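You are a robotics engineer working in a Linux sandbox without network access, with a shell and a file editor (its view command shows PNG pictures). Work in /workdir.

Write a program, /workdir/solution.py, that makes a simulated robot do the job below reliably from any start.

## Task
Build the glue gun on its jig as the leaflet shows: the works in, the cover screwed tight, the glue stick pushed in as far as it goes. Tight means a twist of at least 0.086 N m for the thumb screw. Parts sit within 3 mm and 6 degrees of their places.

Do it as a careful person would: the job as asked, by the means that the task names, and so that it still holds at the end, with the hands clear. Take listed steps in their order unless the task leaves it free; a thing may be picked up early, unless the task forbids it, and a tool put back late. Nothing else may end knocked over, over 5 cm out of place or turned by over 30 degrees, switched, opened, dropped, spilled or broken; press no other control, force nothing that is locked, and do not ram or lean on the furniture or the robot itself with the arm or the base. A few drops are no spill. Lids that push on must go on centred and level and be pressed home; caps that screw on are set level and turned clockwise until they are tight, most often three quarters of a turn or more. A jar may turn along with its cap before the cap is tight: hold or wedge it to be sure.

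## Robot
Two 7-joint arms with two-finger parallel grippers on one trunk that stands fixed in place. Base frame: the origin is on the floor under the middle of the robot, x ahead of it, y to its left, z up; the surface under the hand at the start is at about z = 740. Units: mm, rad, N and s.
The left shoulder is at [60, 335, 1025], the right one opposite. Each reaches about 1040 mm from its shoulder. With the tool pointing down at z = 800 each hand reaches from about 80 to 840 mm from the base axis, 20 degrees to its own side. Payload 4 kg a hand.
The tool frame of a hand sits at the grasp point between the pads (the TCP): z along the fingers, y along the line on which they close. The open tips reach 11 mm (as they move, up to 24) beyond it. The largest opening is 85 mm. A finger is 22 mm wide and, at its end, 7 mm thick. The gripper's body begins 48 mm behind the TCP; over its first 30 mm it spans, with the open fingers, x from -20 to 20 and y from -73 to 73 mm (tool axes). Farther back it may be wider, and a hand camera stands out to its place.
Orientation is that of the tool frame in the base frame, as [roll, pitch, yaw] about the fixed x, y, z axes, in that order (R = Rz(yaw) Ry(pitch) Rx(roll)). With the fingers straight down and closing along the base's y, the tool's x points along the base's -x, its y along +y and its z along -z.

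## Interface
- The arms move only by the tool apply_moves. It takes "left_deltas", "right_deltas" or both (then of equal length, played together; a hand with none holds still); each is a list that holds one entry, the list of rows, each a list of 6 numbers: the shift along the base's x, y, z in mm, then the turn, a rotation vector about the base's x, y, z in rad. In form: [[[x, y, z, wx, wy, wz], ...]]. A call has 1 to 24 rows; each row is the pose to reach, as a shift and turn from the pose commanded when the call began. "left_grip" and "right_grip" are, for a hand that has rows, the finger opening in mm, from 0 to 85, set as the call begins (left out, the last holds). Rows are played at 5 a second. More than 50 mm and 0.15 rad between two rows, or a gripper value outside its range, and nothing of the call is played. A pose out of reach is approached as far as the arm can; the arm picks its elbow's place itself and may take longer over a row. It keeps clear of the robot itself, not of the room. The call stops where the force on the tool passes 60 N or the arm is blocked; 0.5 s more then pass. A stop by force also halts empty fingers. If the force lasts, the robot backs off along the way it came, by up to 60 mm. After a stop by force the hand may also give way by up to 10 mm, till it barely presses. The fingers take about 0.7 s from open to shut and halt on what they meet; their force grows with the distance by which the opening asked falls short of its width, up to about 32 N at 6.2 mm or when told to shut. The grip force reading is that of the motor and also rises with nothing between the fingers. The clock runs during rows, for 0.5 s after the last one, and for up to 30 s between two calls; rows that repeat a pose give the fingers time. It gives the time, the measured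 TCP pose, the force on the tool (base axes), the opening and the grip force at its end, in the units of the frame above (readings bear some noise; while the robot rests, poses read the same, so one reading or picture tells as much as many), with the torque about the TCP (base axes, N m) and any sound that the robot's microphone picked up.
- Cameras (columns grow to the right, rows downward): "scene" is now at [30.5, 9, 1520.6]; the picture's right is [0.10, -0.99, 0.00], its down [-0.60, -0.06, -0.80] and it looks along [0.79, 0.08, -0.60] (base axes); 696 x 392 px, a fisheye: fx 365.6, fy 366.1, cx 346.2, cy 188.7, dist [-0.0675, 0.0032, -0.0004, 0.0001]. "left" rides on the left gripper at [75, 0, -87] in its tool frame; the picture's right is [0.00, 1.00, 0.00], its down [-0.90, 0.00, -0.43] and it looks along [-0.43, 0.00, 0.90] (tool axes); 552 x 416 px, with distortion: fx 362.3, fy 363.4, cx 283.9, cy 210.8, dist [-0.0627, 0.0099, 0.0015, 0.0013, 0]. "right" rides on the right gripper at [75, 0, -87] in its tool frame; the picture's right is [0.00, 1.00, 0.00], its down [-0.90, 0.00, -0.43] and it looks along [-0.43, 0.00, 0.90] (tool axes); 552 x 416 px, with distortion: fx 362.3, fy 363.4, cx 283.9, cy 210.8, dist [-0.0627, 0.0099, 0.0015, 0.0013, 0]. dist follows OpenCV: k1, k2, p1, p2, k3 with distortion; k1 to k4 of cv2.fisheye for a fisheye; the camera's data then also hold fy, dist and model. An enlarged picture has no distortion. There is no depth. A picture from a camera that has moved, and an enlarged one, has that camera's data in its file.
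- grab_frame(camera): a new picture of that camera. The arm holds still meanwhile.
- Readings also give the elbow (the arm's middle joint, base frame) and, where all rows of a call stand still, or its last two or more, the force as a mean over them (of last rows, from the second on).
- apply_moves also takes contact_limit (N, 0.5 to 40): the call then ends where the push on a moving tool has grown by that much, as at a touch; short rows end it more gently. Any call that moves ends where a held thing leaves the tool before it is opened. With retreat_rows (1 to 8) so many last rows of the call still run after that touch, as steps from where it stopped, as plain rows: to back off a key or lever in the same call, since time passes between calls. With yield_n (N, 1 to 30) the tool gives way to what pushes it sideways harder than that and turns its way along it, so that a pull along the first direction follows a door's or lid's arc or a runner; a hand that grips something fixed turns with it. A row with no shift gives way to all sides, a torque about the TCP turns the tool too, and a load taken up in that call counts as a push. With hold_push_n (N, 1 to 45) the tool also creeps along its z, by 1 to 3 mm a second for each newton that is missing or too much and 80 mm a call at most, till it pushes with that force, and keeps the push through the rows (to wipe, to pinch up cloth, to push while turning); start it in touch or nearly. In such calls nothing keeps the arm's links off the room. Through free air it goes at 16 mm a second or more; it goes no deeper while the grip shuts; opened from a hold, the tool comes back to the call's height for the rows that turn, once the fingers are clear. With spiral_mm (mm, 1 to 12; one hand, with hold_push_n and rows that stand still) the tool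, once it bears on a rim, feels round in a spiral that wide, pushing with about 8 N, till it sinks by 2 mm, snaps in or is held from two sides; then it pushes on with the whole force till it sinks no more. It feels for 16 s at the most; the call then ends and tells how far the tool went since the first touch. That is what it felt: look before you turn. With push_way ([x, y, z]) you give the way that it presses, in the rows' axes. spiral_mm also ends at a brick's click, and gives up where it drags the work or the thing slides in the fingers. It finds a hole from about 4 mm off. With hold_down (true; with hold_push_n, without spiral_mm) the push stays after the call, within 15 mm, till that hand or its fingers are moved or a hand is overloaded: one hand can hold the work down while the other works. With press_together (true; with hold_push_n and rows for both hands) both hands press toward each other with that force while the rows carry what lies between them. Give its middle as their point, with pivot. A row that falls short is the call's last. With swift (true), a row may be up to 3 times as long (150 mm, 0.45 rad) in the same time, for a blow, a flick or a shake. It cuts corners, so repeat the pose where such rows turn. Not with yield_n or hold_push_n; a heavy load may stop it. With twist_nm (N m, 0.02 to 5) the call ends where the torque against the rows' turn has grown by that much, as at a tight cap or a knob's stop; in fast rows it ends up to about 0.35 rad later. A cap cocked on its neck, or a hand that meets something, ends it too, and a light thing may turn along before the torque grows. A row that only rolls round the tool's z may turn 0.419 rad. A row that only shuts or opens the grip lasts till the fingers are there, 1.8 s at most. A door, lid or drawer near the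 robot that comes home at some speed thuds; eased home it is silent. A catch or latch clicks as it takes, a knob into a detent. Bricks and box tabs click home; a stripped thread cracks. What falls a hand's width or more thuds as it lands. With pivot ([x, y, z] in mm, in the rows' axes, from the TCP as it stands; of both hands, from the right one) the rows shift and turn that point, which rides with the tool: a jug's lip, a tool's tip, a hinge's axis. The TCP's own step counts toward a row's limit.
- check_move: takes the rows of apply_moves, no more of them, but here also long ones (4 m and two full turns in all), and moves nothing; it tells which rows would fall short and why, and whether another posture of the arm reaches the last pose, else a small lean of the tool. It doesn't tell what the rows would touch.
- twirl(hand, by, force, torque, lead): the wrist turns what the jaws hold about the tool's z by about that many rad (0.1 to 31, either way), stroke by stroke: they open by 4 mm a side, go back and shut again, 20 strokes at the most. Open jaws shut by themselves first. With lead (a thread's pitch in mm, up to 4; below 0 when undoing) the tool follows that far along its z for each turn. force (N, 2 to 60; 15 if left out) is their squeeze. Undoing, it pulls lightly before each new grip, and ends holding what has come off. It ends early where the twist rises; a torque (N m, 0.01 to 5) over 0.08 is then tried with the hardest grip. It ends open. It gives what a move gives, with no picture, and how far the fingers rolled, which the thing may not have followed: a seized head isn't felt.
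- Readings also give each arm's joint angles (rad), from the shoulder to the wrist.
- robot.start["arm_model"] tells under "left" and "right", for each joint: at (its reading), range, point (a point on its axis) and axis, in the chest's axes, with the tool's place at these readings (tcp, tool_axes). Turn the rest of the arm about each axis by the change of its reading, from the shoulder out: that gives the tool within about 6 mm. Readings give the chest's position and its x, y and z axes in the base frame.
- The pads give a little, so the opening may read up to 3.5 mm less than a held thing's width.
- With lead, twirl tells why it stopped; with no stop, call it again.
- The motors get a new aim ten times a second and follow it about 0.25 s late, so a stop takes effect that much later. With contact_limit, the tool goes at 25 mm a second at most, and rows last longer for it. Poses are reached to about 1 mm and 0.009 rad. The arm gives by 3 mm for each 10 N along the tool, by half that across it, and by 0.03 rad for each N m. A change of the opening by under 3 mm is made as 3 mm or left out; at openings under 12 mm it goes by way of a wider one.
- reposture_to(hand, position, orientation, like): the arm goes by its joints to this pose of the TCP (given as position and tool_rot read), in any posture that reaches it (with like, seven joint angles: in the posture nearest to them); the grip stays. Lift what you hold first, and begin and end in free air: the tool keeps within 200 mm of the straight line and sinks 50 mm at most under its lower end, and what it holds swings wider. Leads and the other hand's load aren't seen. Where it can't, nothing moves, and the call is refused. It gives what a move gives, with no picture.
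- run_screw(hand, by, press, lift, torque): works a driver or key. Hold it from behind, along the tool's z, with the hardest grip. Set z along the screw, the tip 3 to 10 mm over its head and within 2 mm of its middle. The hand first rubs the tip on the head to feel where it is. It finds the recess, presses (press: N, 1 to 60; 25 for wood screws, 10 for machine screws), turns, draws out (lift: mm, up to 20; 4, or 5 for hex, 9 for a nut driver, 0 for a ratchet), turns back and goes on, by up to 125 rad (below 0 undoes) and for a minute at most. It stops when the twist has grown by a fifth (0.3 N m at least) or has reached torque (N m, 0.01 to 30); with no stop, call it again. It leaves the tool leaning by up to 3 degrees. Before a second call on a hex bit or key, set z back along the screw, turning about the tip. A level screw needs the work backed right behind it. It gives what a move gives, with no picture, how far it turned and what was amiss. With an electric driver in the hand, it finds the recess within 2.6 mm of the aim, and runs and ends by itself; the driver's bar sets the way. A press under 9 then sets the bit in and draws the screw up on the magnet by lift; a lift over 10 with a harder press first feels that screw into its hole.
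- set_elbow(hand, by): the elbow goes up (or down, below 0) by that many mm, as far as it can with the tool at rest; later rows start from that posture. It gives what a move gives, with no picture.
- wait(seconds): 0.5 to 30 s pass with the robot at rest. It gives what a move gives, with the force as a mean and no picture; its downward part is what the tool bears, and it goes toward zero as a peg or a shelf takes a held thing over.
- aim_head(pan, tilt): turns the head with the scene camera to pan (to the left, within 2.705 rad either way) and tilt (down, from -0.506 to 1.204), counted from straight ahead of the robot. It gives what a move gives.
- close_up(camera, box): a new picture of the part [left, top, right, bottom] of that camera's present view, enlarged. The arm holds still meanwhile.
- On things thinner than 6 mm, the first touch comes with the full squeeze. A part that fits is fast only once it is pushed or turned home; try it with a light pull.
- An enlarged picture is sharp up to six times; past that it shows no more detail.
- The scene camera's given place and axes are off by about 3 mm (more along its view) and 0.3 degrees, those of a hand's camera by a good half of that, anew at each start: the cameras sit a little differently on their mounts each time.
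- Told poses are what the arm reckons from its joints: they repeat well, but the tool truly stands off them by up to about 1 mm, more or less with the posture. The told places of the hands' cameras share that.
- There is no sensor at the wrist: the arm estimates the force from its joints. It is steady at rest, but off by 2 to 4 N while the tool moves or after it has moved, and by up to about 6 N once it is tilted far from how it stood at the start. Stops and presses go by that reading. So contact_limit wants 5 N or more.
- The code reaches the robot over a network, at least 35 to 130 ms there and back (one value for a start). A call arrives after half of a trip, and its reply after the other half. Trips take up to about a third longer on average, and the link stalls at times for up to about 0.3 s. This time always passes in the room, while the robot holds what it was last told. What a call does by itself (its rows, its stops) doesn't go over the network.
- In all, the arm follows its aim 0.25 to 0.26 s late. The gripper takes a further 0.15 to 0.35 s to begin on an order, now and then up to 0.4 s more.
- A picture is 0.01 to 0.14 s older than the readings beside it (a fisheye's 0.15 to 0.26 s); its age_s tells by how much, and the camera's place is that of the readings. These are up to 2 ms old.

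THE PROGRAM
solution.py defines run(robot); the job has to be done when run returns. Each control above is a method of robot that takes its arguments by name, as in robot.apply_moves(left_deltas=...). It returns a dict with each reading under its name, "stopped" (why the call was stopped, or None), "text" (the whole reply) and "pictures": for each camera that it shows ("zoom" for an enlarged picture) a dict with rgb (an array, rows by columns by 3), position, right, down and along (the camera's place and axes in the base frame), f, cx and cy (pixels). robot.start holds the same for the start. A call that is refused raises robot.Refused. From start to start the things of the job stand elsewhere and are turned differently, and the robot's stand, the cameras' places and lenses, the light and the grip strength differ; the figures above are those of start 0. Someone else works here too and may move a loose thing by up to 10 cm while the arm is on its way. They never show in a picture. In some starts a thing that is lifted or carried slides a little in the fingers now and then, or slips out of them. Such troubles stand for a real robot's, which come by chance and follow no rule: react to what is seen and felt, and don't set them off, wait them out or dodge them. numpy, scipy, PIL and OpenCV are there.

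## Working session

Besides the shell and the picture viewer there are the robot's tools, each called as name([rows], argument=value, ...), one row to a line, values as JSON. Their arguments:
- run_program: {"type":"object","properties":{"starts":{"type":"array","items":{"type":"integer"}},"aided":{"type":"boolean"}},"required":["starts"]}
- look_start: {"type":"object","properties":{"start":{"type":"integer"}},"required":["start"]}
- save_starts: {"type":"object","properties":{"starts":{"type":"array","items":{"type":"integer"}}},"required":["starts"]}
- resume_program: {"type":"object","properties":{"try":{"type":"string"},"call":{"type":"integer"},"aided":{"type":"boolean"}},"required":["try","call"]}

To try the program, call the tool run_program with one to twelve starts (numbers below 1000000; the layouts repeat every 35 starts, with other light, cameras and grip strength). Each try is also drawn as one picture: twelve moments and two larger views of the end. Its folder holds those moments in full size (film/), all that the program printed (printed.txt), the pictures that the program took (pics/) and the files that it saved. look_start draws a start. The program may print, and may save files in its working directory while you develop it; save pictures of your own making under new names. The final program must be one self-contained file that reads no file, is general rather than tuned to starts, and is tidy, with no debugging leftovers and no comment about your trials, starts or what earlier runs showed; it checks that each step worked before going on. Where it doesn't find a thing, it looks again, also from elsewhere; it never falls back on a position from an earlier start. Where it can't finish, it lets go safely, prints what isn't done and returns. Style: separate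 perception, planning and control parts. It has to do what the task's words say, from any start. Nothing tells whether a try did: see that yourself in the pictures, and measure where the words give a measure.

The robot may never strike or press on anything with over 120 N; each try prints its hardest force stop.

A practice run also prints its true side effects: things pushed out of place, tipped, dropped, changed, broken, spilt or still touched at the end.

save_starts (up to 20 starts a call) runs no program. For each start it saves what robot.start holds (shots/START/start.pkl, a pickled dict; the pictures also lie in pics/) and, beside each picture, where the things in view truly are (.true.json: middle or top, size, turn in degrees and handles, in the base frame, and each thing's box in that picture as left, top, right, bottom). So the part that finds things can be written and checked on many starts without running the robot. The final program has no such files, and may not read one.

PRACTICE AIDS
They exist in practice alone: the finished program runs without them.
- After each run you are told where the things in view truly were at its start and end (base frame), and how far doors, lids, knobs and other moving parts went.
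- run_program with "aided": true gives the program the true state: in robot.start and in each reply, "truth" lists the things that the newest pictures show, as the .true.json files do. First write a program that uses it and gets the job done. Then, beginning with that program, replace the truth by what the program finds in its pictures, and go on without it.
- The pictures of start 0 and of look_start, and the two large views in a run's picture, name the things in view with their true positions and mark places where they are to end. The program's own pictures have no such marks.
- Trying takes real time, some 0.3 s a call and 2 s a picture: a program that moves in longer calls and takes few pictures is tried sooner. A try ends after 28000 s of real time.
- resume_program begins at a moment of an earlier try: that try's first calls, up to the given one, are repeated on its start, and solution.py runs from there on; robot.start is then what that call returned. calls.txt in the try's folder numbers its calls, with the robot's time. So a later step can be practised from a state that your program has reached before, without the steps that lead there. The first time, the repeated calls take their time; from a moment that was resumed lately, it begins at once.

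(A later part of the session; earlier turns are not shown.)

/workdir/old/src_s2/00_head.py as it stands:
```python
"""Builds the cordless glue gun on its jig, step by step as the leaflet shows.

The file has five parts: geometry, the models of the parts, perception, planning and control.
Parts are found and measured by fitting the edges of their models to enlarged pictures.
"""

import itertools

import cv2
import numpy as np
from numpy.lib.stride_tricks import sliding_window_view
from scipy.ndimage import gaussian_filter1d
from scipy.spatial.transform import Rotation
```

View /tmp/a.png

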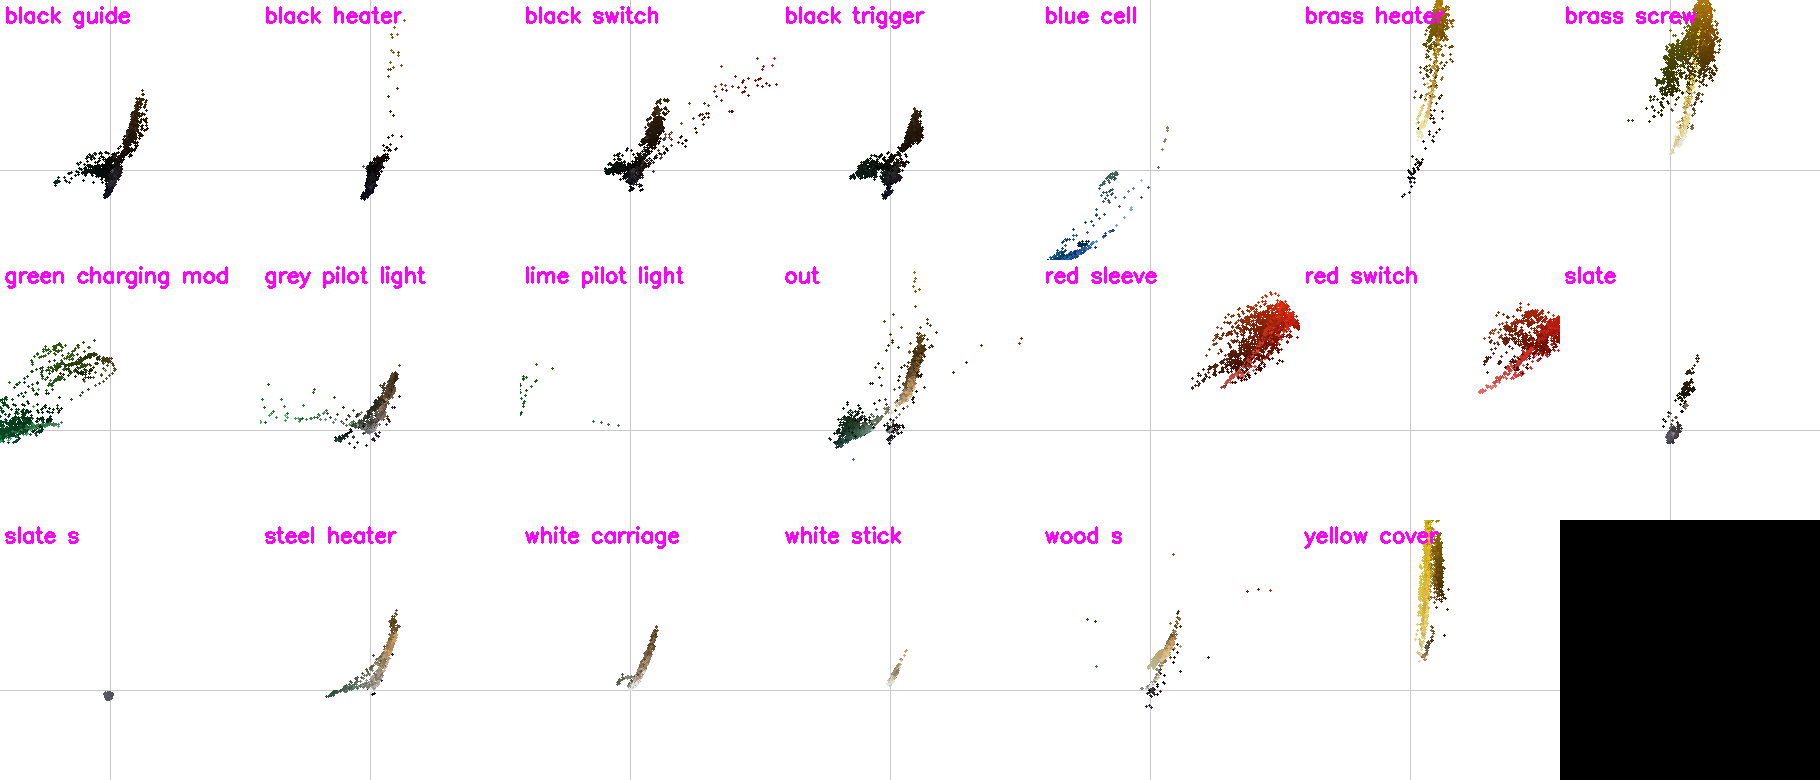

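```bash
cd /workdir && wc -l src/*.py dev/*.py && cat src/00_head.py src/10_geometry.py src/20_models.py
```

```text
    16 src/00_head.py
   241 src/10_geometry.py
   240 src/20_models.py
   119 src/30_vision.py
   106 src/35_match.py
   270 src/50_planning.py
   129 src/60_control.py
    59 dev/base0.py
    35 dev/fit_fing.py
    39 dev/fit_h1.py
    44 dev/fit_housing.py
    52 dev/fit_parts.py
    49 dev/fit_right.py
    94 dev/fitlib.py
    26 dev/lib.py
    20 dev/p1.py
    16 dev/p2.py
    35 dev/p3.py
     7 dev/show.py
     8 dev/t.py
    19 dev/truths.py
    43 dev/vz.py
    22 dev/x1.py
    24 dev/x10.py
    31 dev/x2.py
    20 dev/x2h.py
    27 dev/x3.py
     9 dev/x4.py
    22 dev/x5.py
    19 dev/x6.py
    10 dev/x7.py
    15 dev/x8.py
    18 dev/x9.py
    14 dev/x_common.py
    42 dev/y1.py
  1940 total
"""Builds the cordless glue gun on its jig, step by step as the leaflet shows.

The file has these parts: geometry, the models of the things, perception, planning, control
and the job. Things are found and measured by fitting the edges of their models to pictures.
"""

import itertools
from collections import namedtuple
from functools import cached_property, lru_cache

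import cv2
import numpy as np
from numpy.lib.stride_tricks import sliding_window_view
from scipy.ndimage import gaussian_filter1d
from scipy.spatial.transform import Rotation

# ======================================================================================
# Geometry: poses are 4x4 matrices, lengths are in mm
# ======================================================================================

X, Y, Z = np.eye(3)


def unit(v):
    v = np.asarray(v, float)
    return v / (np.linalg.norm(v, axis=-1, keepdims=True) + 1e-12)


def rot(vector):
    return cv2.Rodrigues(np.asarray(vector, float))[0]


def rot_vector(R):
    return Rotation.from_matrix(R).as_rotvec()


def pose(R=None, p=(0, 0, 0)):
    T = np.eye(4)
    if R is not None:
        T[:3, :3] = R
    T[:3, 3] = p
    return T


def shift(x=0.0, y=0.0, z=0.0):
    return pose(None, (x, y, z))


def turn(axis, degrees):
    return pose(rot(np.asarray(axis, float) * np.radians(degrees)))


def inverse(T):
    return pose(T[:3, :3].T, -T[:3, :3].T @ T[:3, 3])


def apply(T, points):
    return np.asarray(points, float) @ T[:3, :3].T + T[:3, 3]


def apply_all(poses, points):
    return points @ poses[:, :3, :3].transpose(0, 2, 1) + poses[:, None, :3, 3]


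def moved(T, vector):
    """T shifted along the axes of its parent frame."""
    return shift(*vector) @ T


def nudged(T, step):
    """T shifted by step[:3] and turned by step[3:] about its own origin, in parent axes."""
    return pose(rot(step[3:]) @ T[:3, :3], T[:3, 3] + step[:3])


def difference(A, B):
    """The step that nudges B to A."""
    return np.r_[A[:3, 3] - B[:3, 3], rot_vector(A[:3, :3] @ B[:3, :3].T)]


def gap(A, B):
    """Distance (mm) and angle (degrees) between two poses."""
    d = difference(A, B)
    return np.linalg.norm(d[:3]), np.degrees(np.linalg.norm(d[3:]))


def tipped(start, end):
    """The smallest turn that takes one direction to another."""
    axis = np.cross(start, end)
    angle = np.arctan2(np.linalg.norm(axis), np.dot(start, end))
    return pose(rot(angle * (unit(axis) if np.linalg.norm(axis) > 1e-9 else across(start))))


def across(axis):
    return unit(np.cross(axis, X if abs(axis[0]) < 0.9 else Y))


def levelled(T):
    return nudged(T, np.r_[0, 0, 0, rot_vector(tipped(T[:3, 2], Z)[:3, :3])])


def wrapped(degrees, middle=0.0):
    return middle + (degrees - middle + 180) % 360 - 180


class Solid:
    """A convex body spanned by two rings of corners and grown by a rounding radius."""

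    def __init__(self, low, high, radius, colour):
        n = len(low)
        i, j = np.arange(n), (np.arange(n) + 1) % n
        self.corners = np.vstack([low, high])
        self.radius, self.colour = radius, colour
        self.centre = self.corners.mean(0)
        self.reach = np.linalg.norm(self.corners - self.centre, axis=1).max() + radius
        cap = np.cross(low - low.mean(0), low[j] - low.mean(0)).sum(0)
        normals = unit(np.vstack([np.cross(low[j] - low, high - low), cap, cap]))
        anchors = np.vstack([low, low[0], high[0]])
        self.normals = normals * np.sign(((anchors - self.centre) * normals).sum(1))[:, None]
        self.offsets = (anchors * self.normals).sum(1) + radius
        self.edges = np.vstack([np.c_[i, j], np.c_[i + n, j + n], np.c_[j, j + n]])
        self.faces = np.vstack([np.c_[i, i * 0 + n], np.c_[i, i * 0 + n + 1], np.c_[i, j]])

    def distance(self, points):
        """Signed distance, underestimated off edges and corners."""
        return (points @ self.normals.T - self.offsets).max(-1)

    def hides(self, points, eye, margin):
        """Whether the body, grown by margin, lies between each point and the eye."""
        above = points @ self.normals.T - self.offsets - margin
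        rate = (eye - points) @ self.normals.T
        at = -above / np.where(np.abs(rate) < 1e-9, 1e-9, rate)
        enter = np.where(rate <= -1e-9, at, 0).max(1)
        return enter < np.where(rate > -1e-9, at, 1).min(1)


def prism(outline, z0, z1, colour, radius=0.0, frame=np.eye(4)):
    """A convex outline (counter-clockwise) drawn out from z0 to z1."""
    outline = np.asarray(outline, float)
    along = unit(np.roll(outline, -1, 0) - outline)
    inward = np.c_[-along[:, 1], along[:, 0]]
    before = np.roll(inward, 1, 0)
    core = outline + radius * (inward + before) / (1 + (inward * before).sum(1))[:, None]
    rings = [apply(frame, np.c_[core, np.full(len(core), z)]) for z in (z0 + radius, z1 - radius)]
    return Solid(*rings, radius, colour)


def box(xs, ys, zs, colour, radius=0.0, frame=np.eye(4)):
    outline = [(xs[0], ys[0]), (xs[1], ys[0]), (xs[1], ys[1]), (xs[0], ys[1])]
    return prism(outline, *zs, colour, radius, frame)


def circle(centre, axis, diameter, sides=24):
    axis = unit(axis)
    u = across(axis)
    angle = np.arange(sides)[:, None] * 2 * np.pi / sides
    ring = np.cos(angle) * u + np.sin(angle) * np.cross(axis, u)
    return np.asarray(centre, float) + ring * diameter / (1 + np.cos(np.pi / sides))


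def rod(start, end, diameter, colour, radius=0.0, end_diameter=None, sides=24):
    """A cylinder or a cone."""
    start, end = np.asarray(start, float), np.asarray(end, float)
    axis = unit(end - start)
    low = circle(start + axis * radius, axis, diameter - 2 * radius, sides)
    high = circle(end - axis * radius, axis, (end_diameter or diameter) - 2 * radius, sides)
    return Solid(low, high, radius, colour)


class Mark:
    """A closed line on a face: the rim of a hole or the border of a label."""

    def __init__(self, outline, normal):
        self.outline, self.normal = np.asarray(outline, float), unit(normal)


def hole(centre, normal, diameter):
    return Mark(circle(centre, normal, diameter), normal)


class Shape:
    """Solids and marks, with the points on their edges that a picture can show."""

    def __init__(self, solids, marks=(), spacing=1.5):
        self.solids, self.marks = list(solids), list(marks)
        rows = []
        for k, s in enumerate(self.solids):
            count = len(s.edges)
            rows.append(np.c_[s.corners[s.edges[:, 0]], s.corners[s.edges[:, 1]],
                              s.normals[s.faces[:, 0]], s.normals[s.faces[:, 1]],
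                              np.full(count, s.radius), np.full(count, k)])
        for m in self.marks:
            count = len(m.outline)
            rows.append(np.c_[m.outline, np.roll(m.outline, -1, 0), np.tile(m.normal, (count, 2)),
                              np.zeros(count), np.full(count, -1)])
        rows = np.vstack(rows)
        self.start, self.span = rows[:, :3], rows[:, 3:6] - rows[:, :3]
        self.left, self.right = rows[:, 6:9], rows[:, 9:12]
        self.radius, self.owner = rows[:, 12], rows[:, 13].astype(int)
        self.sharp = ((self.left * self.right).sum(1) < 0.85) | (self.owner < 0)
        counts = np.maximum(1, np.round(np.linalg.norm(self.span, axis=1) / spacing)).astype(int)
        self.lengths = np.linalg.norm(self.span, axis=1) / counts
        self.edge = np.repeat(np.arange(len(rows)), counts)
        self.fraction = np.concatenate([(np.arange(c) + 0.5) / c for c in counts])
        self.corners = np.vstack([s.corners for s in self.solids])
        self.radii = np.concatenate([np.full(len(s.corners), s.radius) for s in self.solids])
        self._drop_seams()
        self.centre = (self.points.min(0) + self.points.max(0)) / 2
        self.reach = np.linalg.norm(self.points - self.centre, axis=1).max()

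    def _drop_seams(self):
        """Leave out the edges that lie in or on another solid of the same colour."""
        edge = self.edge
        points = (self.start[edge] + self.span[edge] * self.fraction[:, None]
                  + unit(self.left[edge] + self.right[edge]) * self.radius[edge, None])
        colours = np.array([s.colour for s in self.solids] + [""])[self.owner[edge]]
        buried = np.zeros(len(edge), bool)
        for k, s in enumerate(self.solids):
            buried |= (self.owner[edge] != k) & (colours == s.colour) & (s.distance(points) < 0.05)
        self.edge, self.fraction = edge[~buried], self.fraction[~buried]
        self.points = points[~buried]

    def bottom(self, T):
        return (apply(T, self.corners)[:, 2] - self.radii).min()

    def hides(self, points, eye, margin=0.0, owner=None):
        hidden = np.zeros(len(points), bool)
        rays = unit(points - eye)
        for k, s in enumerate(self.solids):
            offset = s.centre - eye
            near = offset @ offset - (rays @ offset) ** 2 < (s.reach + max(margin, 0)) ** 2
            near &= ~hidden if owner is None else ~hidden & (owner != k)
            if near.any():
                hidden[near] = s.hides(points[near], eye, margin)
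        return hidden

    def edge_points(self, eye, edge, fraction):
        """Points on the rounded edges as seen from the eye, their outward sides and kinds."""
        core = self.start[edge] + self.span[edge] * fraction[:, None]
        left, right, ray = self.left[edge], self.right[edge], unit(eye - core)
        facing_left, facing_right = (left * ray).sum(1), (right * ray).sum(1)
        outline = (facing_left > 0) != (facing_right > 0)
        crease = (np.minimum(facing_left, facing_right) > 0.12) & self.sharp[edge]
        middle, side = unit(left + right), unit(np.cross(self.span[edge], ray))
        side *= np.where((side * middle).sum(1) < 0, -1, 1)[:, None]
        points = core + self.radius[edge, None] * np.where(outline[:, None], side, middle)
        return points, side, outline, crease

    def contour(self, eye, keep=None):
        """Indices, points, outward sides and outline flags of the edge points in sight."""
        points, side, outline, crease = self.edge_points(eye, self.edge, self.fraction)
        index = np.flatnonzero((outline | crease) & (True if keep is None else keep(points)))
        owner = self.owner[self.edge[index]]
        lifted = points[index] + 0.15 * unit(eye - points[index])
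        index = index[~self.hides(lifted, eye, 0.02, owner)]
        return index, points[index], side[index], outline[index]


# ======================================================================================
# Models. The gun's frame: x to the rear, y away from the handle, z up from the jig
# ======================================================================================

TABLE, JIG_TOP, BOARD_TOP, RACK_TOP = 740.0, 752.0, 748.0, 16.0
FLOOR, WALL_TOP, BOSS_TOP, COVER_TOP, BORE = 4.9, 14.8, 25.5, 29.6, 14.9
OUTLINE = np.array([(-84, -14), (-58, -22), (-36, -22), (-20, -42), (22, -42), (42, -150),
                    (48, -156), (80, -150), (83, -143), (64, -36), (72, -20), (72, 14), (64, 22),
                    (-58, 22), (-84, 14)], float)
PIECES = ([0, 1, 2, 13, 14], [13, 2, 9, 10, 11, 12], [2, 3, 4, 9], [4, 5, 6, 7, 8, 9])
BOSSES = ((-26, -21.5), (28, 13.5), (62.4, -141.6))
PIN = (-4, -31)
PEGS = ((-48.5, -27), (77, -13), (24, -85), (79, -91), (64.5, -158), (-47, 27), (41, 27))
RACK_HOLES = ((-75, -95), (-30, -95), (15, -95))
# x, y, turn, length, width, height of the side ribs, height of the end ribs
POCKETS = {"heater": (-60, 0, 0, 37, 21.2, 11.3, 7.1),
           "sleeve": (-27.5, 0, 0, 19, 19, 10.3, 10.3),
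           "carriage": (4, 0, 0, 17, 23, 10.3, 10.3),
           "guide": (54, 0, 0, 23, 19, 10.3, 10.3),
           "pilot light": (23.5, -21, 0, 12, 12, 10.3, 10.3),
           "switch": (47, -24, 0, 19, 13, 10.3, 10.3),
           "cell": (50, -74, 10.5, 19, 66, 13.9, 13.9),
           "charging module": (58.8, -121.6, 10.5, 21, 11, 10.3, 10.3)}


def block(length, width, height, colour, radius):
    return box((-length / 2, length / 2), (-width / 2, width / 2), (-height / 2, height / 2),
               colour, radius)


def label(x, y, length, width, degrees=0.0):
    corners = np.array([(-1, -1, 0), (1, -1, 0), (1, 1, 0), (-1, 1, 0)]) * (length, width, 0) / 2
    return Mark(apply(shift(x, y) @ turn(Z, degrees), corners), Z)


def housing_shape():
    solids = [prism(OUTLINE[piece], 0, 4.3, "yellow") for piece in PIECES]
    walls = [(OUTLINE[i], OUTLINE[(i + 1) % 15]) for i in range(15) if i not in (3, 10, 14)]
    walls += [(OUTLINE[10], (72, -5)), ((72, 5), OUTLINE[11]),
              (OUTLINE[14], (-84, 8)), ((-84, -8), OUTLINE[0])]
    for start, end in walls:
        dx, dy = np.subtract(end, start)
        frame = shift(*start) @ turn(Z, np.degrees(np.arctan2(dy, dx)))
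        solids.append(box((0, np.hypot(dx, dy)), (0, 2.3), (3, WALL_TOP), "yellow", 0.45, frame))
    for x, y, degrees, length, width, sides, ends in POCKETS.values():
        frame, a, b = shift(x, y) @ turn(Z, degrees), length / 2, width / 2
        for xs, ys, top in (((-a, a), (b, b + 2), sides), ((-a, a), (-b - 2, -b), sides),
                            ((a, a + 2), (-b - 2, b + 2), ends),
                            ((-a - 2, -a), (-b - 2, b + 2), ends)):
            solids.append(box(xs, ys, (3, top), "yellow", 0.45, frame))
    solids += [rod((x, y, 1), (x, y, BOSS_TOP), 9.2, "yellow") for x, y in BOSSES]
    solids += [rod((*PIN, 1), (*PIN, 23.9), 5.1, "yellow"),
               rod((*PIN, 23.9), (*PIN, 24.7), 5.1, "yellow", end_diameter=3.6)]
    return Shape(solids, [hole((x, y, BOSS_TOP), Z, 4.2) for x, y in BOSSES], 2.0)


def jig_shape():
    return Shape([box((-123, 107), (-172, 48), (-12, 0), "slate")]
                 + [rod((x, y, 0), (x, y, 8), 10, "steel", sides=12) for x, y in PEGS], (), 6.0)


def cover_shape():
    marks = [hole((x, y, 0), Z, 5.3) for x, y in BOSSES]
    marks += [hole((23.5, -21, 0), Z, 8.7), label(47, -24, 10.8, 10.8), label(-10, 4, 40, 13),
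              label(52.5, -87.1, 24, 66, 10.5)]
    marks += [label(-70 + 6 * i, 0, 2, 16, -15) for i in range(5)]
    return Shape([prism(OUTLINE[piece], WALL_TOP - COVER_TOP, 0, "yellow") for piece in PIECES],
                 marks, 2.0)


def left_board_shape():
    return Shape([box((-80, 80), (-110, 110), (-8, 0), "wood", 0.5),
                  rod((45, -30.5, -1), (45, -30.5, 6), 4.6, "wood", sides=8),
                  *(box((x - 2, x + 2), (-80, -30), (-1, 8), "wood") for x in (-11.5, 11.5))],
                 (), 3.0)


def right_board_shape():
    solids = [box((-100, 100), (-125, 125), (-8, 0), "wood", 0.5),
              box((-92, 32), (-108, -82), (-1, RACK_TOP), "wood", 0.3)]
    for x in (-45, 45):
        solids.append(box((x - 5, x + 5), (100, 122), (-1, 12), "wood", 0.3))
        solids += [box((x - 5, x + 5), (y - 2.2, y + 2.2), (0, 16), "wood", 0.3)
                   for y in (105.2, 116.8)]
    return Shape(solids, [hole((x, y, RACK_TOP), Z, 5.5) for x, y in RACK_HOLES], 2.0)


def bored_block_shape(length, width, colour):
    return Shape([block(length, width, 20, colour, 1.5)],
                 [hole(X * s * length / 2, X * s, 12) for s in (1, -1)], 1.0)


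def heater_shape():
    return Shape([block(36, 20, 20, "steel", 3), rod(-17 * X, -32 * X, 14, "black"),
                  rod(-32 * X, -40 * X, 14, "black", end_diameter=8.8),
                  rod(-40 * X, -51 * X, 8.4, "brass", end_diameter=2.4)], (), 1.2)


def pilot_shape():
    return Shape([block(11, 11, 19, "grey", 1), rod(8 * Z, 16 * Z, 5, "lime", sides=16),
                  rod(16 * Z, 17 * Z, 5, "lime", end_diameter=3, sides=16)], (), 1.0)


def switch_shape():
    return Shape([block(18, 12, 14, "black", 1),
                  box((-3.5, 3.5), (-3.5, 3.5), (5, 21), "red", 0.7)], (), 1.0)


def trigger_shape():
    lever = ([(-3, 0), (4, -26.5), (17, -20), (4, -2)],
             [(4, -26.5), (-1.5, -44), (4, -50), (13.5, -46), (17, -20)])
    return Shape([rod(-9 * Z, 9 * Z, 13, "black")] + [prism(o, -7, 7, "black", 0.8) for o in lever],
                 [hole(9 * s * Z, s * Z, 5.8) for s in (1, -1)], 1.2)


def cell_shape():
    return Shape([rod(-32.5 * Y, 32.5 * Y, 18, "blue", 0.6)],
                 [hole(32.5 * s * Y, s * Y, 12) for s in (1, -1)], 1.5)


def screw_shape():
    return Shape([rod(-4.5 * Z, 4.5 * Z, 16, "brass", 1.2),
                  rod(-18.5 * Z, -4 * Z, 3.8, "brass", 0.8, sides=16)], (), 1.0)


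# Two opposite faces: frame's y runs from one to the other; patch is their half size in x and z.
Grip = namedtuple("Grip", "frame width patch")


def block_grips(length, width, height, radius):
    a, b, c = np.array([length, width, height]) / 2 - radius
    return [Grip(np.eye(4), width, (a, c)), Grip(turn(Z, 90), length, (b, c)),
            Grip(turn(X, 90), height, (a, b))]


def turns(axis, count):
    return [turn(axis, 360 * i / count) for i in range(count)]


def combined(first, second):
    return [A @ B for A in first for B in second]


class Kind:
    """A sort of loose part.

    symmetries are the turns that leave it the same; rests are the directions in its frame
    that point up when it lies on a flat top.
    """

    def __init__(self, name, shape, symmetries, rests, grips=()):
        self.name, self.shape, self.grips = name, shape, grips
        self.symmetries = np.array(symmetries)
        self.rests = [tipped(unit(up), Z) for up in rests]

    def resting(self, T, height):
        """T raised or lowered until the part stands on a top at that height."""
        return moved(T, (height - self.shape.bottom(T)) * Z)

    def nearest(self, T, goal):
        """The pose that looks like T and is turned least from the goal."""
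        poses = T @ self.symmetries
        return poses[np.argmax((poses[:, :3, :3] * goal[:3, :3]).sum((1, 2)))]


def block_kind(name, shape, size, radius):
    return Kind(name, shape, combined(turns(X, 2), turns(Z, 2)), (Z, X, Y),
                block_grips(*size, radius))


def make_kinds():
    return {kind.name: kind for kind in (
        block_kind("sleeve", bored_block_shape(18, 18, "red"), (18, 18, 20), 1.5),
        Kind("heater", heater_shape(), turns(X, 4), [Z], block_grips(36, 20, 20, 3)[:1]),
        block_kind("guide", bored_block_shape(22, 18, "black"), (22, 18, 20), 1.5),
        block_kind("carriage", bored_block_shape(16, 22, "white"), (16, 22, 20), 1.5),
        Kind("pilot light", pilot_shape(), turns(Z, 4), (Z, X), block_grips(11, 11, 19, 1)[:1]),
        Kind("switch", switch_shape(), turns(Z, 2), (Z, X, Y),
             block_grips(18, 12, 14, 1)[:2]
             + [Grip(shift(z=14) @ turn(Z, a), 7, (2.8, 6.3)) for a in (0, 90)]),
        Kind("trigger", trigger_shape(), [np.eye(4)], (Z, -Z, (0.993, 0.113, 0), (-0.9, -0.44, 0)),
             [Grip(turn(Z, -65), 13, (1.5, 9)), Grip(turn(X, 90), 18, (5, 5)),
              Grip(turn(Z, 6.5) @ shift(-0.8, -21.8), 56.6, (1.5, 7))]),
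        block_kind("charging module", Shape([block(20, 10, 18, "green", 1)], (), 1.0),
                   (20, 10, 18), 1),
        Kind("cell", cell_shape(), combined(turns(Y, 24), turns(Z, 2)), (Z, Y),
             [Grip(turn(Z, 90), 18, (20, 1.5)), Grip(np.eye(4), 65, (6, 6))]),
        Kind("cover", cover_shape(), [np.eye(4)], [Z],
             [Grip(shift(45.5, -55, -7.4) @ turn(Z, 100.3), 42.5, (9, 7))]),
        Kind("screw", screw_shape(), turns(Z, 24), (Z, -Z, X),
             [Grip(np.eye(4), 16, (1.5, 3.4)), Grip(turn(X, 90), 9, (5.5, 5.5))]),
        Kind("stick", Shape([rod(-75 * X, 75 * X, 7, "white", 0.7)], (), 1.5),
             combined(turns(X, 24), turns(Z, 2)), [Z], [Grip(shift(64), 7, (10, 1))]))}


KINDS = make_kinds()
HOUSING, JIG = housing_shape(), jig_shape()
LEFT_BOARD, RIGHT_BOARD = left_board_shape(), right_board_shape()
WORKS = ("sleeve", "heater", "guide", "carriage", "pilot light", "switch", "trigger",
         "charging module", "cell")


def seat_of(name):
    """Where one of the works belongs, in the gun's frame."""
    x, y, degrees = POCKETS[name][:3] if name in POCKETS else (*PIN, 0)
    return KINDS[name].resting(shift(x, y) @ turn(Z, degrees), FLOOR)


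def tip_depth(width):
    """How far the finger tips reach beyond the TCP at an opening."""
    return np.sqrt(57.5 ** 2 - (width / 2 - 5.6) ** 2) - 32.55


def pad_shape(width):
    """The two finger pads in the tool's frame."""
    angle = np.linspace(0, np.pi / 2, 6)
    corner = np.c_[6 + 5 * np.cos(angle), 5 * np.sin(angle) - 5]
    outline = np.vstack([[(-11, -37.5), (11, -37.5)], corner, corner[::-1] * (-1, 1)])
    frame = shift(z=tip_depth(width)) @ turn(X, 90)
    return Shape([prism(outline, y, y + 6.58, "black", 0, frame)
                  for y in (width / 2, -width / 2 - 6.58)], (), 1.0)


def finger_boxes(width, opening):
    """Boxes (x, y and z ranges) that the fingers sweep between two openings, tips first."""
    tip = tip_depth(width)
    return [((-side, side), sorted((s * width / 2, s * (opening / 2 + out))),
             (tip - back, tip - front))
            for side, out, front, back in ((11, 6.6, 0, 37.5), (7.5, 10.8, 5.5, 40),
                                           (7.5, 12.5, 12, 40), (14, 22, 33, 62), (20, 32, 43, 75))
            for s in (1, -1)]


@lru_cache(maxsize=None)
def finger_shape(width):
    return Shape([box(*sides, "black") for sides in finger_boxes(width, width)], (), 1000)


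BODY_BOXES = [((-20, 20), (-73, 73), (-85, -48)), ((-45, 45), (-45, 45), (-150, -62)),
              ((45, 105), (-22, 22), (-125, -72)), ((-55, 55), (-55, 55), (-360, -150))]
```

```bash
cd /workdir && cat src/30_vision.py src/35_match.py
```

```text
# ======================================================================================
# Perception: pictures, and fitting models to them
# ======================================================================================

LINEAR = ((np.arange(256) / 255) ** 2.2).astype(np.float32)


def camera_pose(picture):
    u, _, v = np.linalg.svd(np.array([picture[k] for k in ("right", "down", "along")]).T)
    return pose(u @ v, picture["position"])


class View:
    """An enlarged picture, the pose of its camera, and the things that stand in its way."""

    def __init__(self, picture, correction, slack):
        self.pose = correction @ camera_pose(picture)
        self.focal, self.middle = picture["f"], np.array([picture["cx"], picture["cy"]])
        self.rgb = np.ascontiguousarray(picture["rgb"], np.uint8)
        self.light = cv2.GaussianBlur(LINEAR[self.rgb], (0, 0), 0.6)
        self.size = np.array(self.rgb.shape[1::-1])
        self.slack = np.repeat([slack, slack / 300], 3)
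        self.blockers = []

    @property
    def eye(self):
        return self.pose[:3, 3]

    def project(self, points):
        local = (points - self.eye) @ self.pose[:3, :3]
        return self.middle + self.focal * local[..., :2] / np.maximum(local[..., 2:], 1.0)

    def pixel(self, point):
        """The size of a pixel at a point, in mm."""
        return np.linalg.norm(point - self.eye) / self.focal

    def frames(self, points):
        place = self.project(points)
        return ((place > 3) & (place < self.size - 4)).all(-1)

    def sees(self, points, others=()):
        seen = self.frames(points)
        for shape, T, margin in (*self.blockers, *others):
            back = inverse(T)
            seen[seen] = ~shape.hides(apply(back, points[seen]), apply(back, self.eye), margin)
        return seen

    def sample(self, image, points):
        place = self.project(points).astype(np.float32)
        return cv2.remap(image, place[..., 0], place[..., 1], cv2.INTER_LINEAR,
                         borderMode=cv2.BORDER_REPLICATE)


class Trace:
    """The edge points of a shape that a view shows."""

    def __init__(self, view, shape, T, others=()):
        index, points, side, outline = shape.contour(apply(inverse(T), view.eye),
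                                                     lambda p: view.frames(apply(T, p)))
        seen = view.sees(apply(T, points), others)
        edge = shape.edge[index[seen]]
        self.view, self.outline, self.owner = view, outline[seen], shape.owner[edge]
        self.points, self.side = apply(T, points[seen]), side[seen] @ T[:3, :3].T
        self.along, self.length = unit(shape.span[edge]) @ T[:3, :3].T, shape.lengths[edge]
        self.pixel = view.pixel(self.points.mean(0) if len(edge) else T[:3, 3])

    def edges(self, reach):
        """Offset (mm, outward) and contrast of the likeliest edge within reach of each point."""
        reach = max(reach, 1.5 * self.pixel)
        step = max(self.pixel / 2, reach / 24)
        count = int(np.ceil(reach / step))
        offsets = step * np.arange(-count - 6, count + 7)
        line = self.points[:, None] + self.side[:, None] * offsets[:, None]
        profile = np.mean([self.view.sample(self.view.light, line + self.along[:, None] * 2 * k * step)
                           for k in range(-2, 3)], axis=0)
        slope = gaussian_filter1d(profile, 1.6, axis=1, order=1)
        level = gaussian_filter1d(profile, 4.0, axis=1) + 0.004
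        sharp = np.linalg.norm(slope, axis=2)[:, 5:-5]
        contrast = 230 * np.linalg.norm(slope * level ** -0.55, axis=2)[:, 6:-6]
        before, here, after = sharp[:, :-2], sharp[:, 1:-1], sharp[:, 2:]
        offsets = offsets[6:-6]
        merit = np.sqrt(contrast) * np.exp(-(offsets / reach) ** 2) * ((here > before) & (here >= after))
        best = np.arange(len(merit)), merit.argmax(1)
        bend = np.minimum(before - 2 * here + after, -1e-9)[best]
        offset = offsets[best[1]] + np.clip((before - after)[best] / bend, -1, 1) * step / 2
        return offset, np.where(merit[best] > 0, contrast[best], 0)


def fit(shapes, T, views, spread, reaches, others=()):
    """Refine the pose T, known to within spread, until the model's edges lie on the pictured ones.

    shapes is one shape, or one for each view. Each view may be off by its own slack.
    """
    shapes = shapes if isinstance(shapes, list) else [shapes] * len(views)
    prior, start = np.diag(1 / np.asarray(spread, float) ** 2), T
    own = [np.zeros(6) for _ in views]
    for reach in reaches:
        normal, pull, parts = prior.copy(), prior @ difference(start, T), []
        for shape, view, offset in zip(shapes, views, own):
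            trace = Trace(view, shape, nudged(T, offset), others)
            A, b = np.zeros((6, 6)), np.zeros(6)
            if len(trace.points) > 5:
                error, contrast = trace.edges(reach)
                noise = 0.05 + 0.3 * trace.pixel
                weight = np.minimum(contrast / 15, 1) / (1 + (error / max(reach / 3, noise)) ** 2)
                weight *= np.where(trace.outline, 1, 0.4) * np.where(trace.side[:, 2] < -0.2, 0.5, 1)
                J = np.c_[trace.side, np.cross(trace.points - T[:3, 3], trace.side)]
                weighted = J.T * weight / (8 * noise ** 2)
                H = weighted @ J
                loosen = np.linalg.inv(np.eye(6) + H * view.slack ** 2)
                A, b = loosen @ H, loosen @ (weighted @ error + H @ offset)
            normal, pull = normal + A, pull + b
            parts.append((A, b))
        step = np.linalg.solve(normal, pull)
        own = [view.slack ** 2 * (b - A @ step) for view, (A, b) in zip(views, parts)]
        T = nudged(T, step)
    return T


@lru_cache(maxsize=None)
def attitudes(kind, leaning):
    """The distinct ways in which a part may lie: on its rests, or leaning any way."""
    step, tips = min(12.0, 330 / kind.shape.reach), kind.rests
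    if leaning:
        step, rank = 16.0, np.arange(140)
        height, angle = 1 - (2 * rank + 1) / 140, rank * np.pi * (3 - np.sqrt(5))
        ups = np.c_[np.cos(angle), np.sin(angle)] * np.sqrt(1 - height ** 2)[:, None]
        tips = [tipped(np.r_[up, z], Z) for up, z in zip(ups, height)]
    kept, alike = [], np.zeros((0, 16))
    for tip, yaw in itertools.product(tips, np.arange(0, 360, step)):
        T = turn(Z, yaw) @ tip
        if not (alike @ T.ravel() > 2 + 2 * np.cos(np.radians(0.75 * step))).any():
            kept.append(T)
            alike = np.vstack([alike, (T @ kind.symmetries).reshape(-1, 16)])
    return kept


class Cues:
    """Coarse maps of a view: one for each direction of edges and one for each colour."""

    DIRECTIONS = 8

    def __init__(self, view, spot, radius, cell):
        half = int(1.3 * radius / view.pixel(spot)) + 4
        self.view, self.origin = view, np.round(view.project(spot))
        self.middle = min(half, int(half * view.pixel(spot) / cell))
        self.scale = (2 * self.middle + 1) / (2 * half + 1)
        light = cv2.getRectSubPix(view.rgb, (2 * half + 1,) * 2, tuple(self.origin))
        light = cv2.resize(LINEAR[light], (2 * self.middle + 1,) * 2, interpolation=cv2.INTER_AREA)
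        tone = cv2.GaussianBlur((light + 0.004) ** 0.35, (0, 0), 0.6)
        dx, dy = (cv2.Sobel(tone, cv2.CV_32F, i, 1 - i) / 8 for i in (1, 0))
        maps = []
        for angle in np.arange(self.DIRECTIONS) * np.pi / self.DIRECTIONS:
            c, s = np.float32([np.cos(angle), np.sin(angle)])
            edge = np.linalg.norm(c * dx + s * dy, axis=2) - np.linalg.norm(c * dy - s * dx, axis=2)
            edge = np.maximum(edge, 0)
            edge *= edge / (cv2.dilate(edge, np.ones((5, 5))) + 1e-6)
            maps.append(edge / (edge + 0.012) - 0.3)
        self.maps = np.array(maps)

    def place(self, points):
        return (self.view.project(points) - self.origin) * self.scale + self.middle

    def votes(self, shape, T, shifts, others):
        """How well the shape matches at T when it is moved by each of the shifts."""
        trace = Trace(self.view, shape, T, others)
        if not len(trace.points):
            return np.zeros(len(shifts))
        centre = apply(T, shape.centre)
        moves = np.round(self.place(centre + shifts) - self.place(centre)).astype(int)
        low, size = moves.min(0), np.ptp(moves, axis=0) + 1
        spots = self.place(trace.points)
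        dx, dy = (self.place(trace.points + trace.along) - spots).T
        layers = np.round(np.arctan2(dx, -dy) / np.pi * self.DIRECTIONS).astype(int) % self.DIRECTIONS
        weights = np.where(trace.outline, 1, 0.5) * np.hypot(dx, dy) * trace.length
        windows = sliding_window_view(self.maps, size[::-1], axis=(1, 2))
        x, y = np.clip(np.round(spots).astype(int) + low, 0, np.array(windows.shape[2:0:-1]) - 1).T
        total = np.tensordot(weights.astype(np.float32), windows[layers, y, x], 1)
        return total[moves[:, 1] - low[1], moves[:, 0] - low[0]]


def match(kind, views, spot, span, floors, turned, count, others=()):
    """The likeliest poses of a part within span of a spot, its lowest point at one of the floors."""
    shape = kind.shape
    cell = max(0.8, shape.reach / 45)
    cues = [Cues(view, spot, shape.reach + 1.5 * span + np.ptp(floors) / 2, cell) for view in views]
    ticks = np.arange(-span, span + cell / 2, cell)
    shifts = np.stack(np.meshgrid(ticks, ticks, np.subtract(floors, np.mean(floors))), -1).reshape(-1, 3)
    found = []
    for T in turned:
        T = kind.resting(moved(T, spot - apply(T, shape.centre)), np.mean(floors))
        votes = sum(c.votes(shape, T, shifts, others) for c in cues)
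        found.append((votes.max(), moved(T, shifts[votes.argmax()])))
    best = []
    for _, T in sorted(found, key=lambda item: -item[0]):
        if all(gap(kind.nearest(T, other), other)[1] > 25 for other in best):
            best.append(T)
        if len(best) == count:
            break
    return best


def evidence(shape, T, views, others=()):
    """The share of a shape's edges that the views show, and the length (mm) by which they win."""
    shown = length = 0.0
    for view in views:
        trace = Trace(view, shape, T, others)
        if len(trace.points) > 5:
            slack = 0.25 + 0.6 * trace.pixel
            error, contrast = trace.edges(2 * slack)
            weights = np.where(trace.outline, 1, 0.5) * trace.length
            shown += weights @ (contrast / (contrast + 4) * np.exp(-(error / slack) ** 2 / 2))
            length += weights.sum()
    return shown / max(length, 1.0), shown - 0.3 * length


def mount_error(widths, views):
    """How a hand camera sits off its told place, from views of the pads in the tool's frame."""
    shapes, results = [pad_shape(width) for width in widths], []
    for guess in itertools.product((-2.5, 2.5), (-4, 0, 4), (-2.5, 2.5)):
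        T = fit(shapes, shift(*guess), views, [3] * 3 + [0.002] * 3, (4, 3, 2, 2, 1.5, 1, 1, 0.5))
        results.append((sum(evidence(s, T, [view])[0] for s, view in zip(shapes, views)), T))
    share, T = max(results, key=lambda result: result[0])
    T = fit(shapes, shift(*T[:3, 3]), views, [3] * 3 + [0.002] * 3, (1, 0.5, 0.5, 0.3, 0.3))
    return inverse(T), share / len(views)
```

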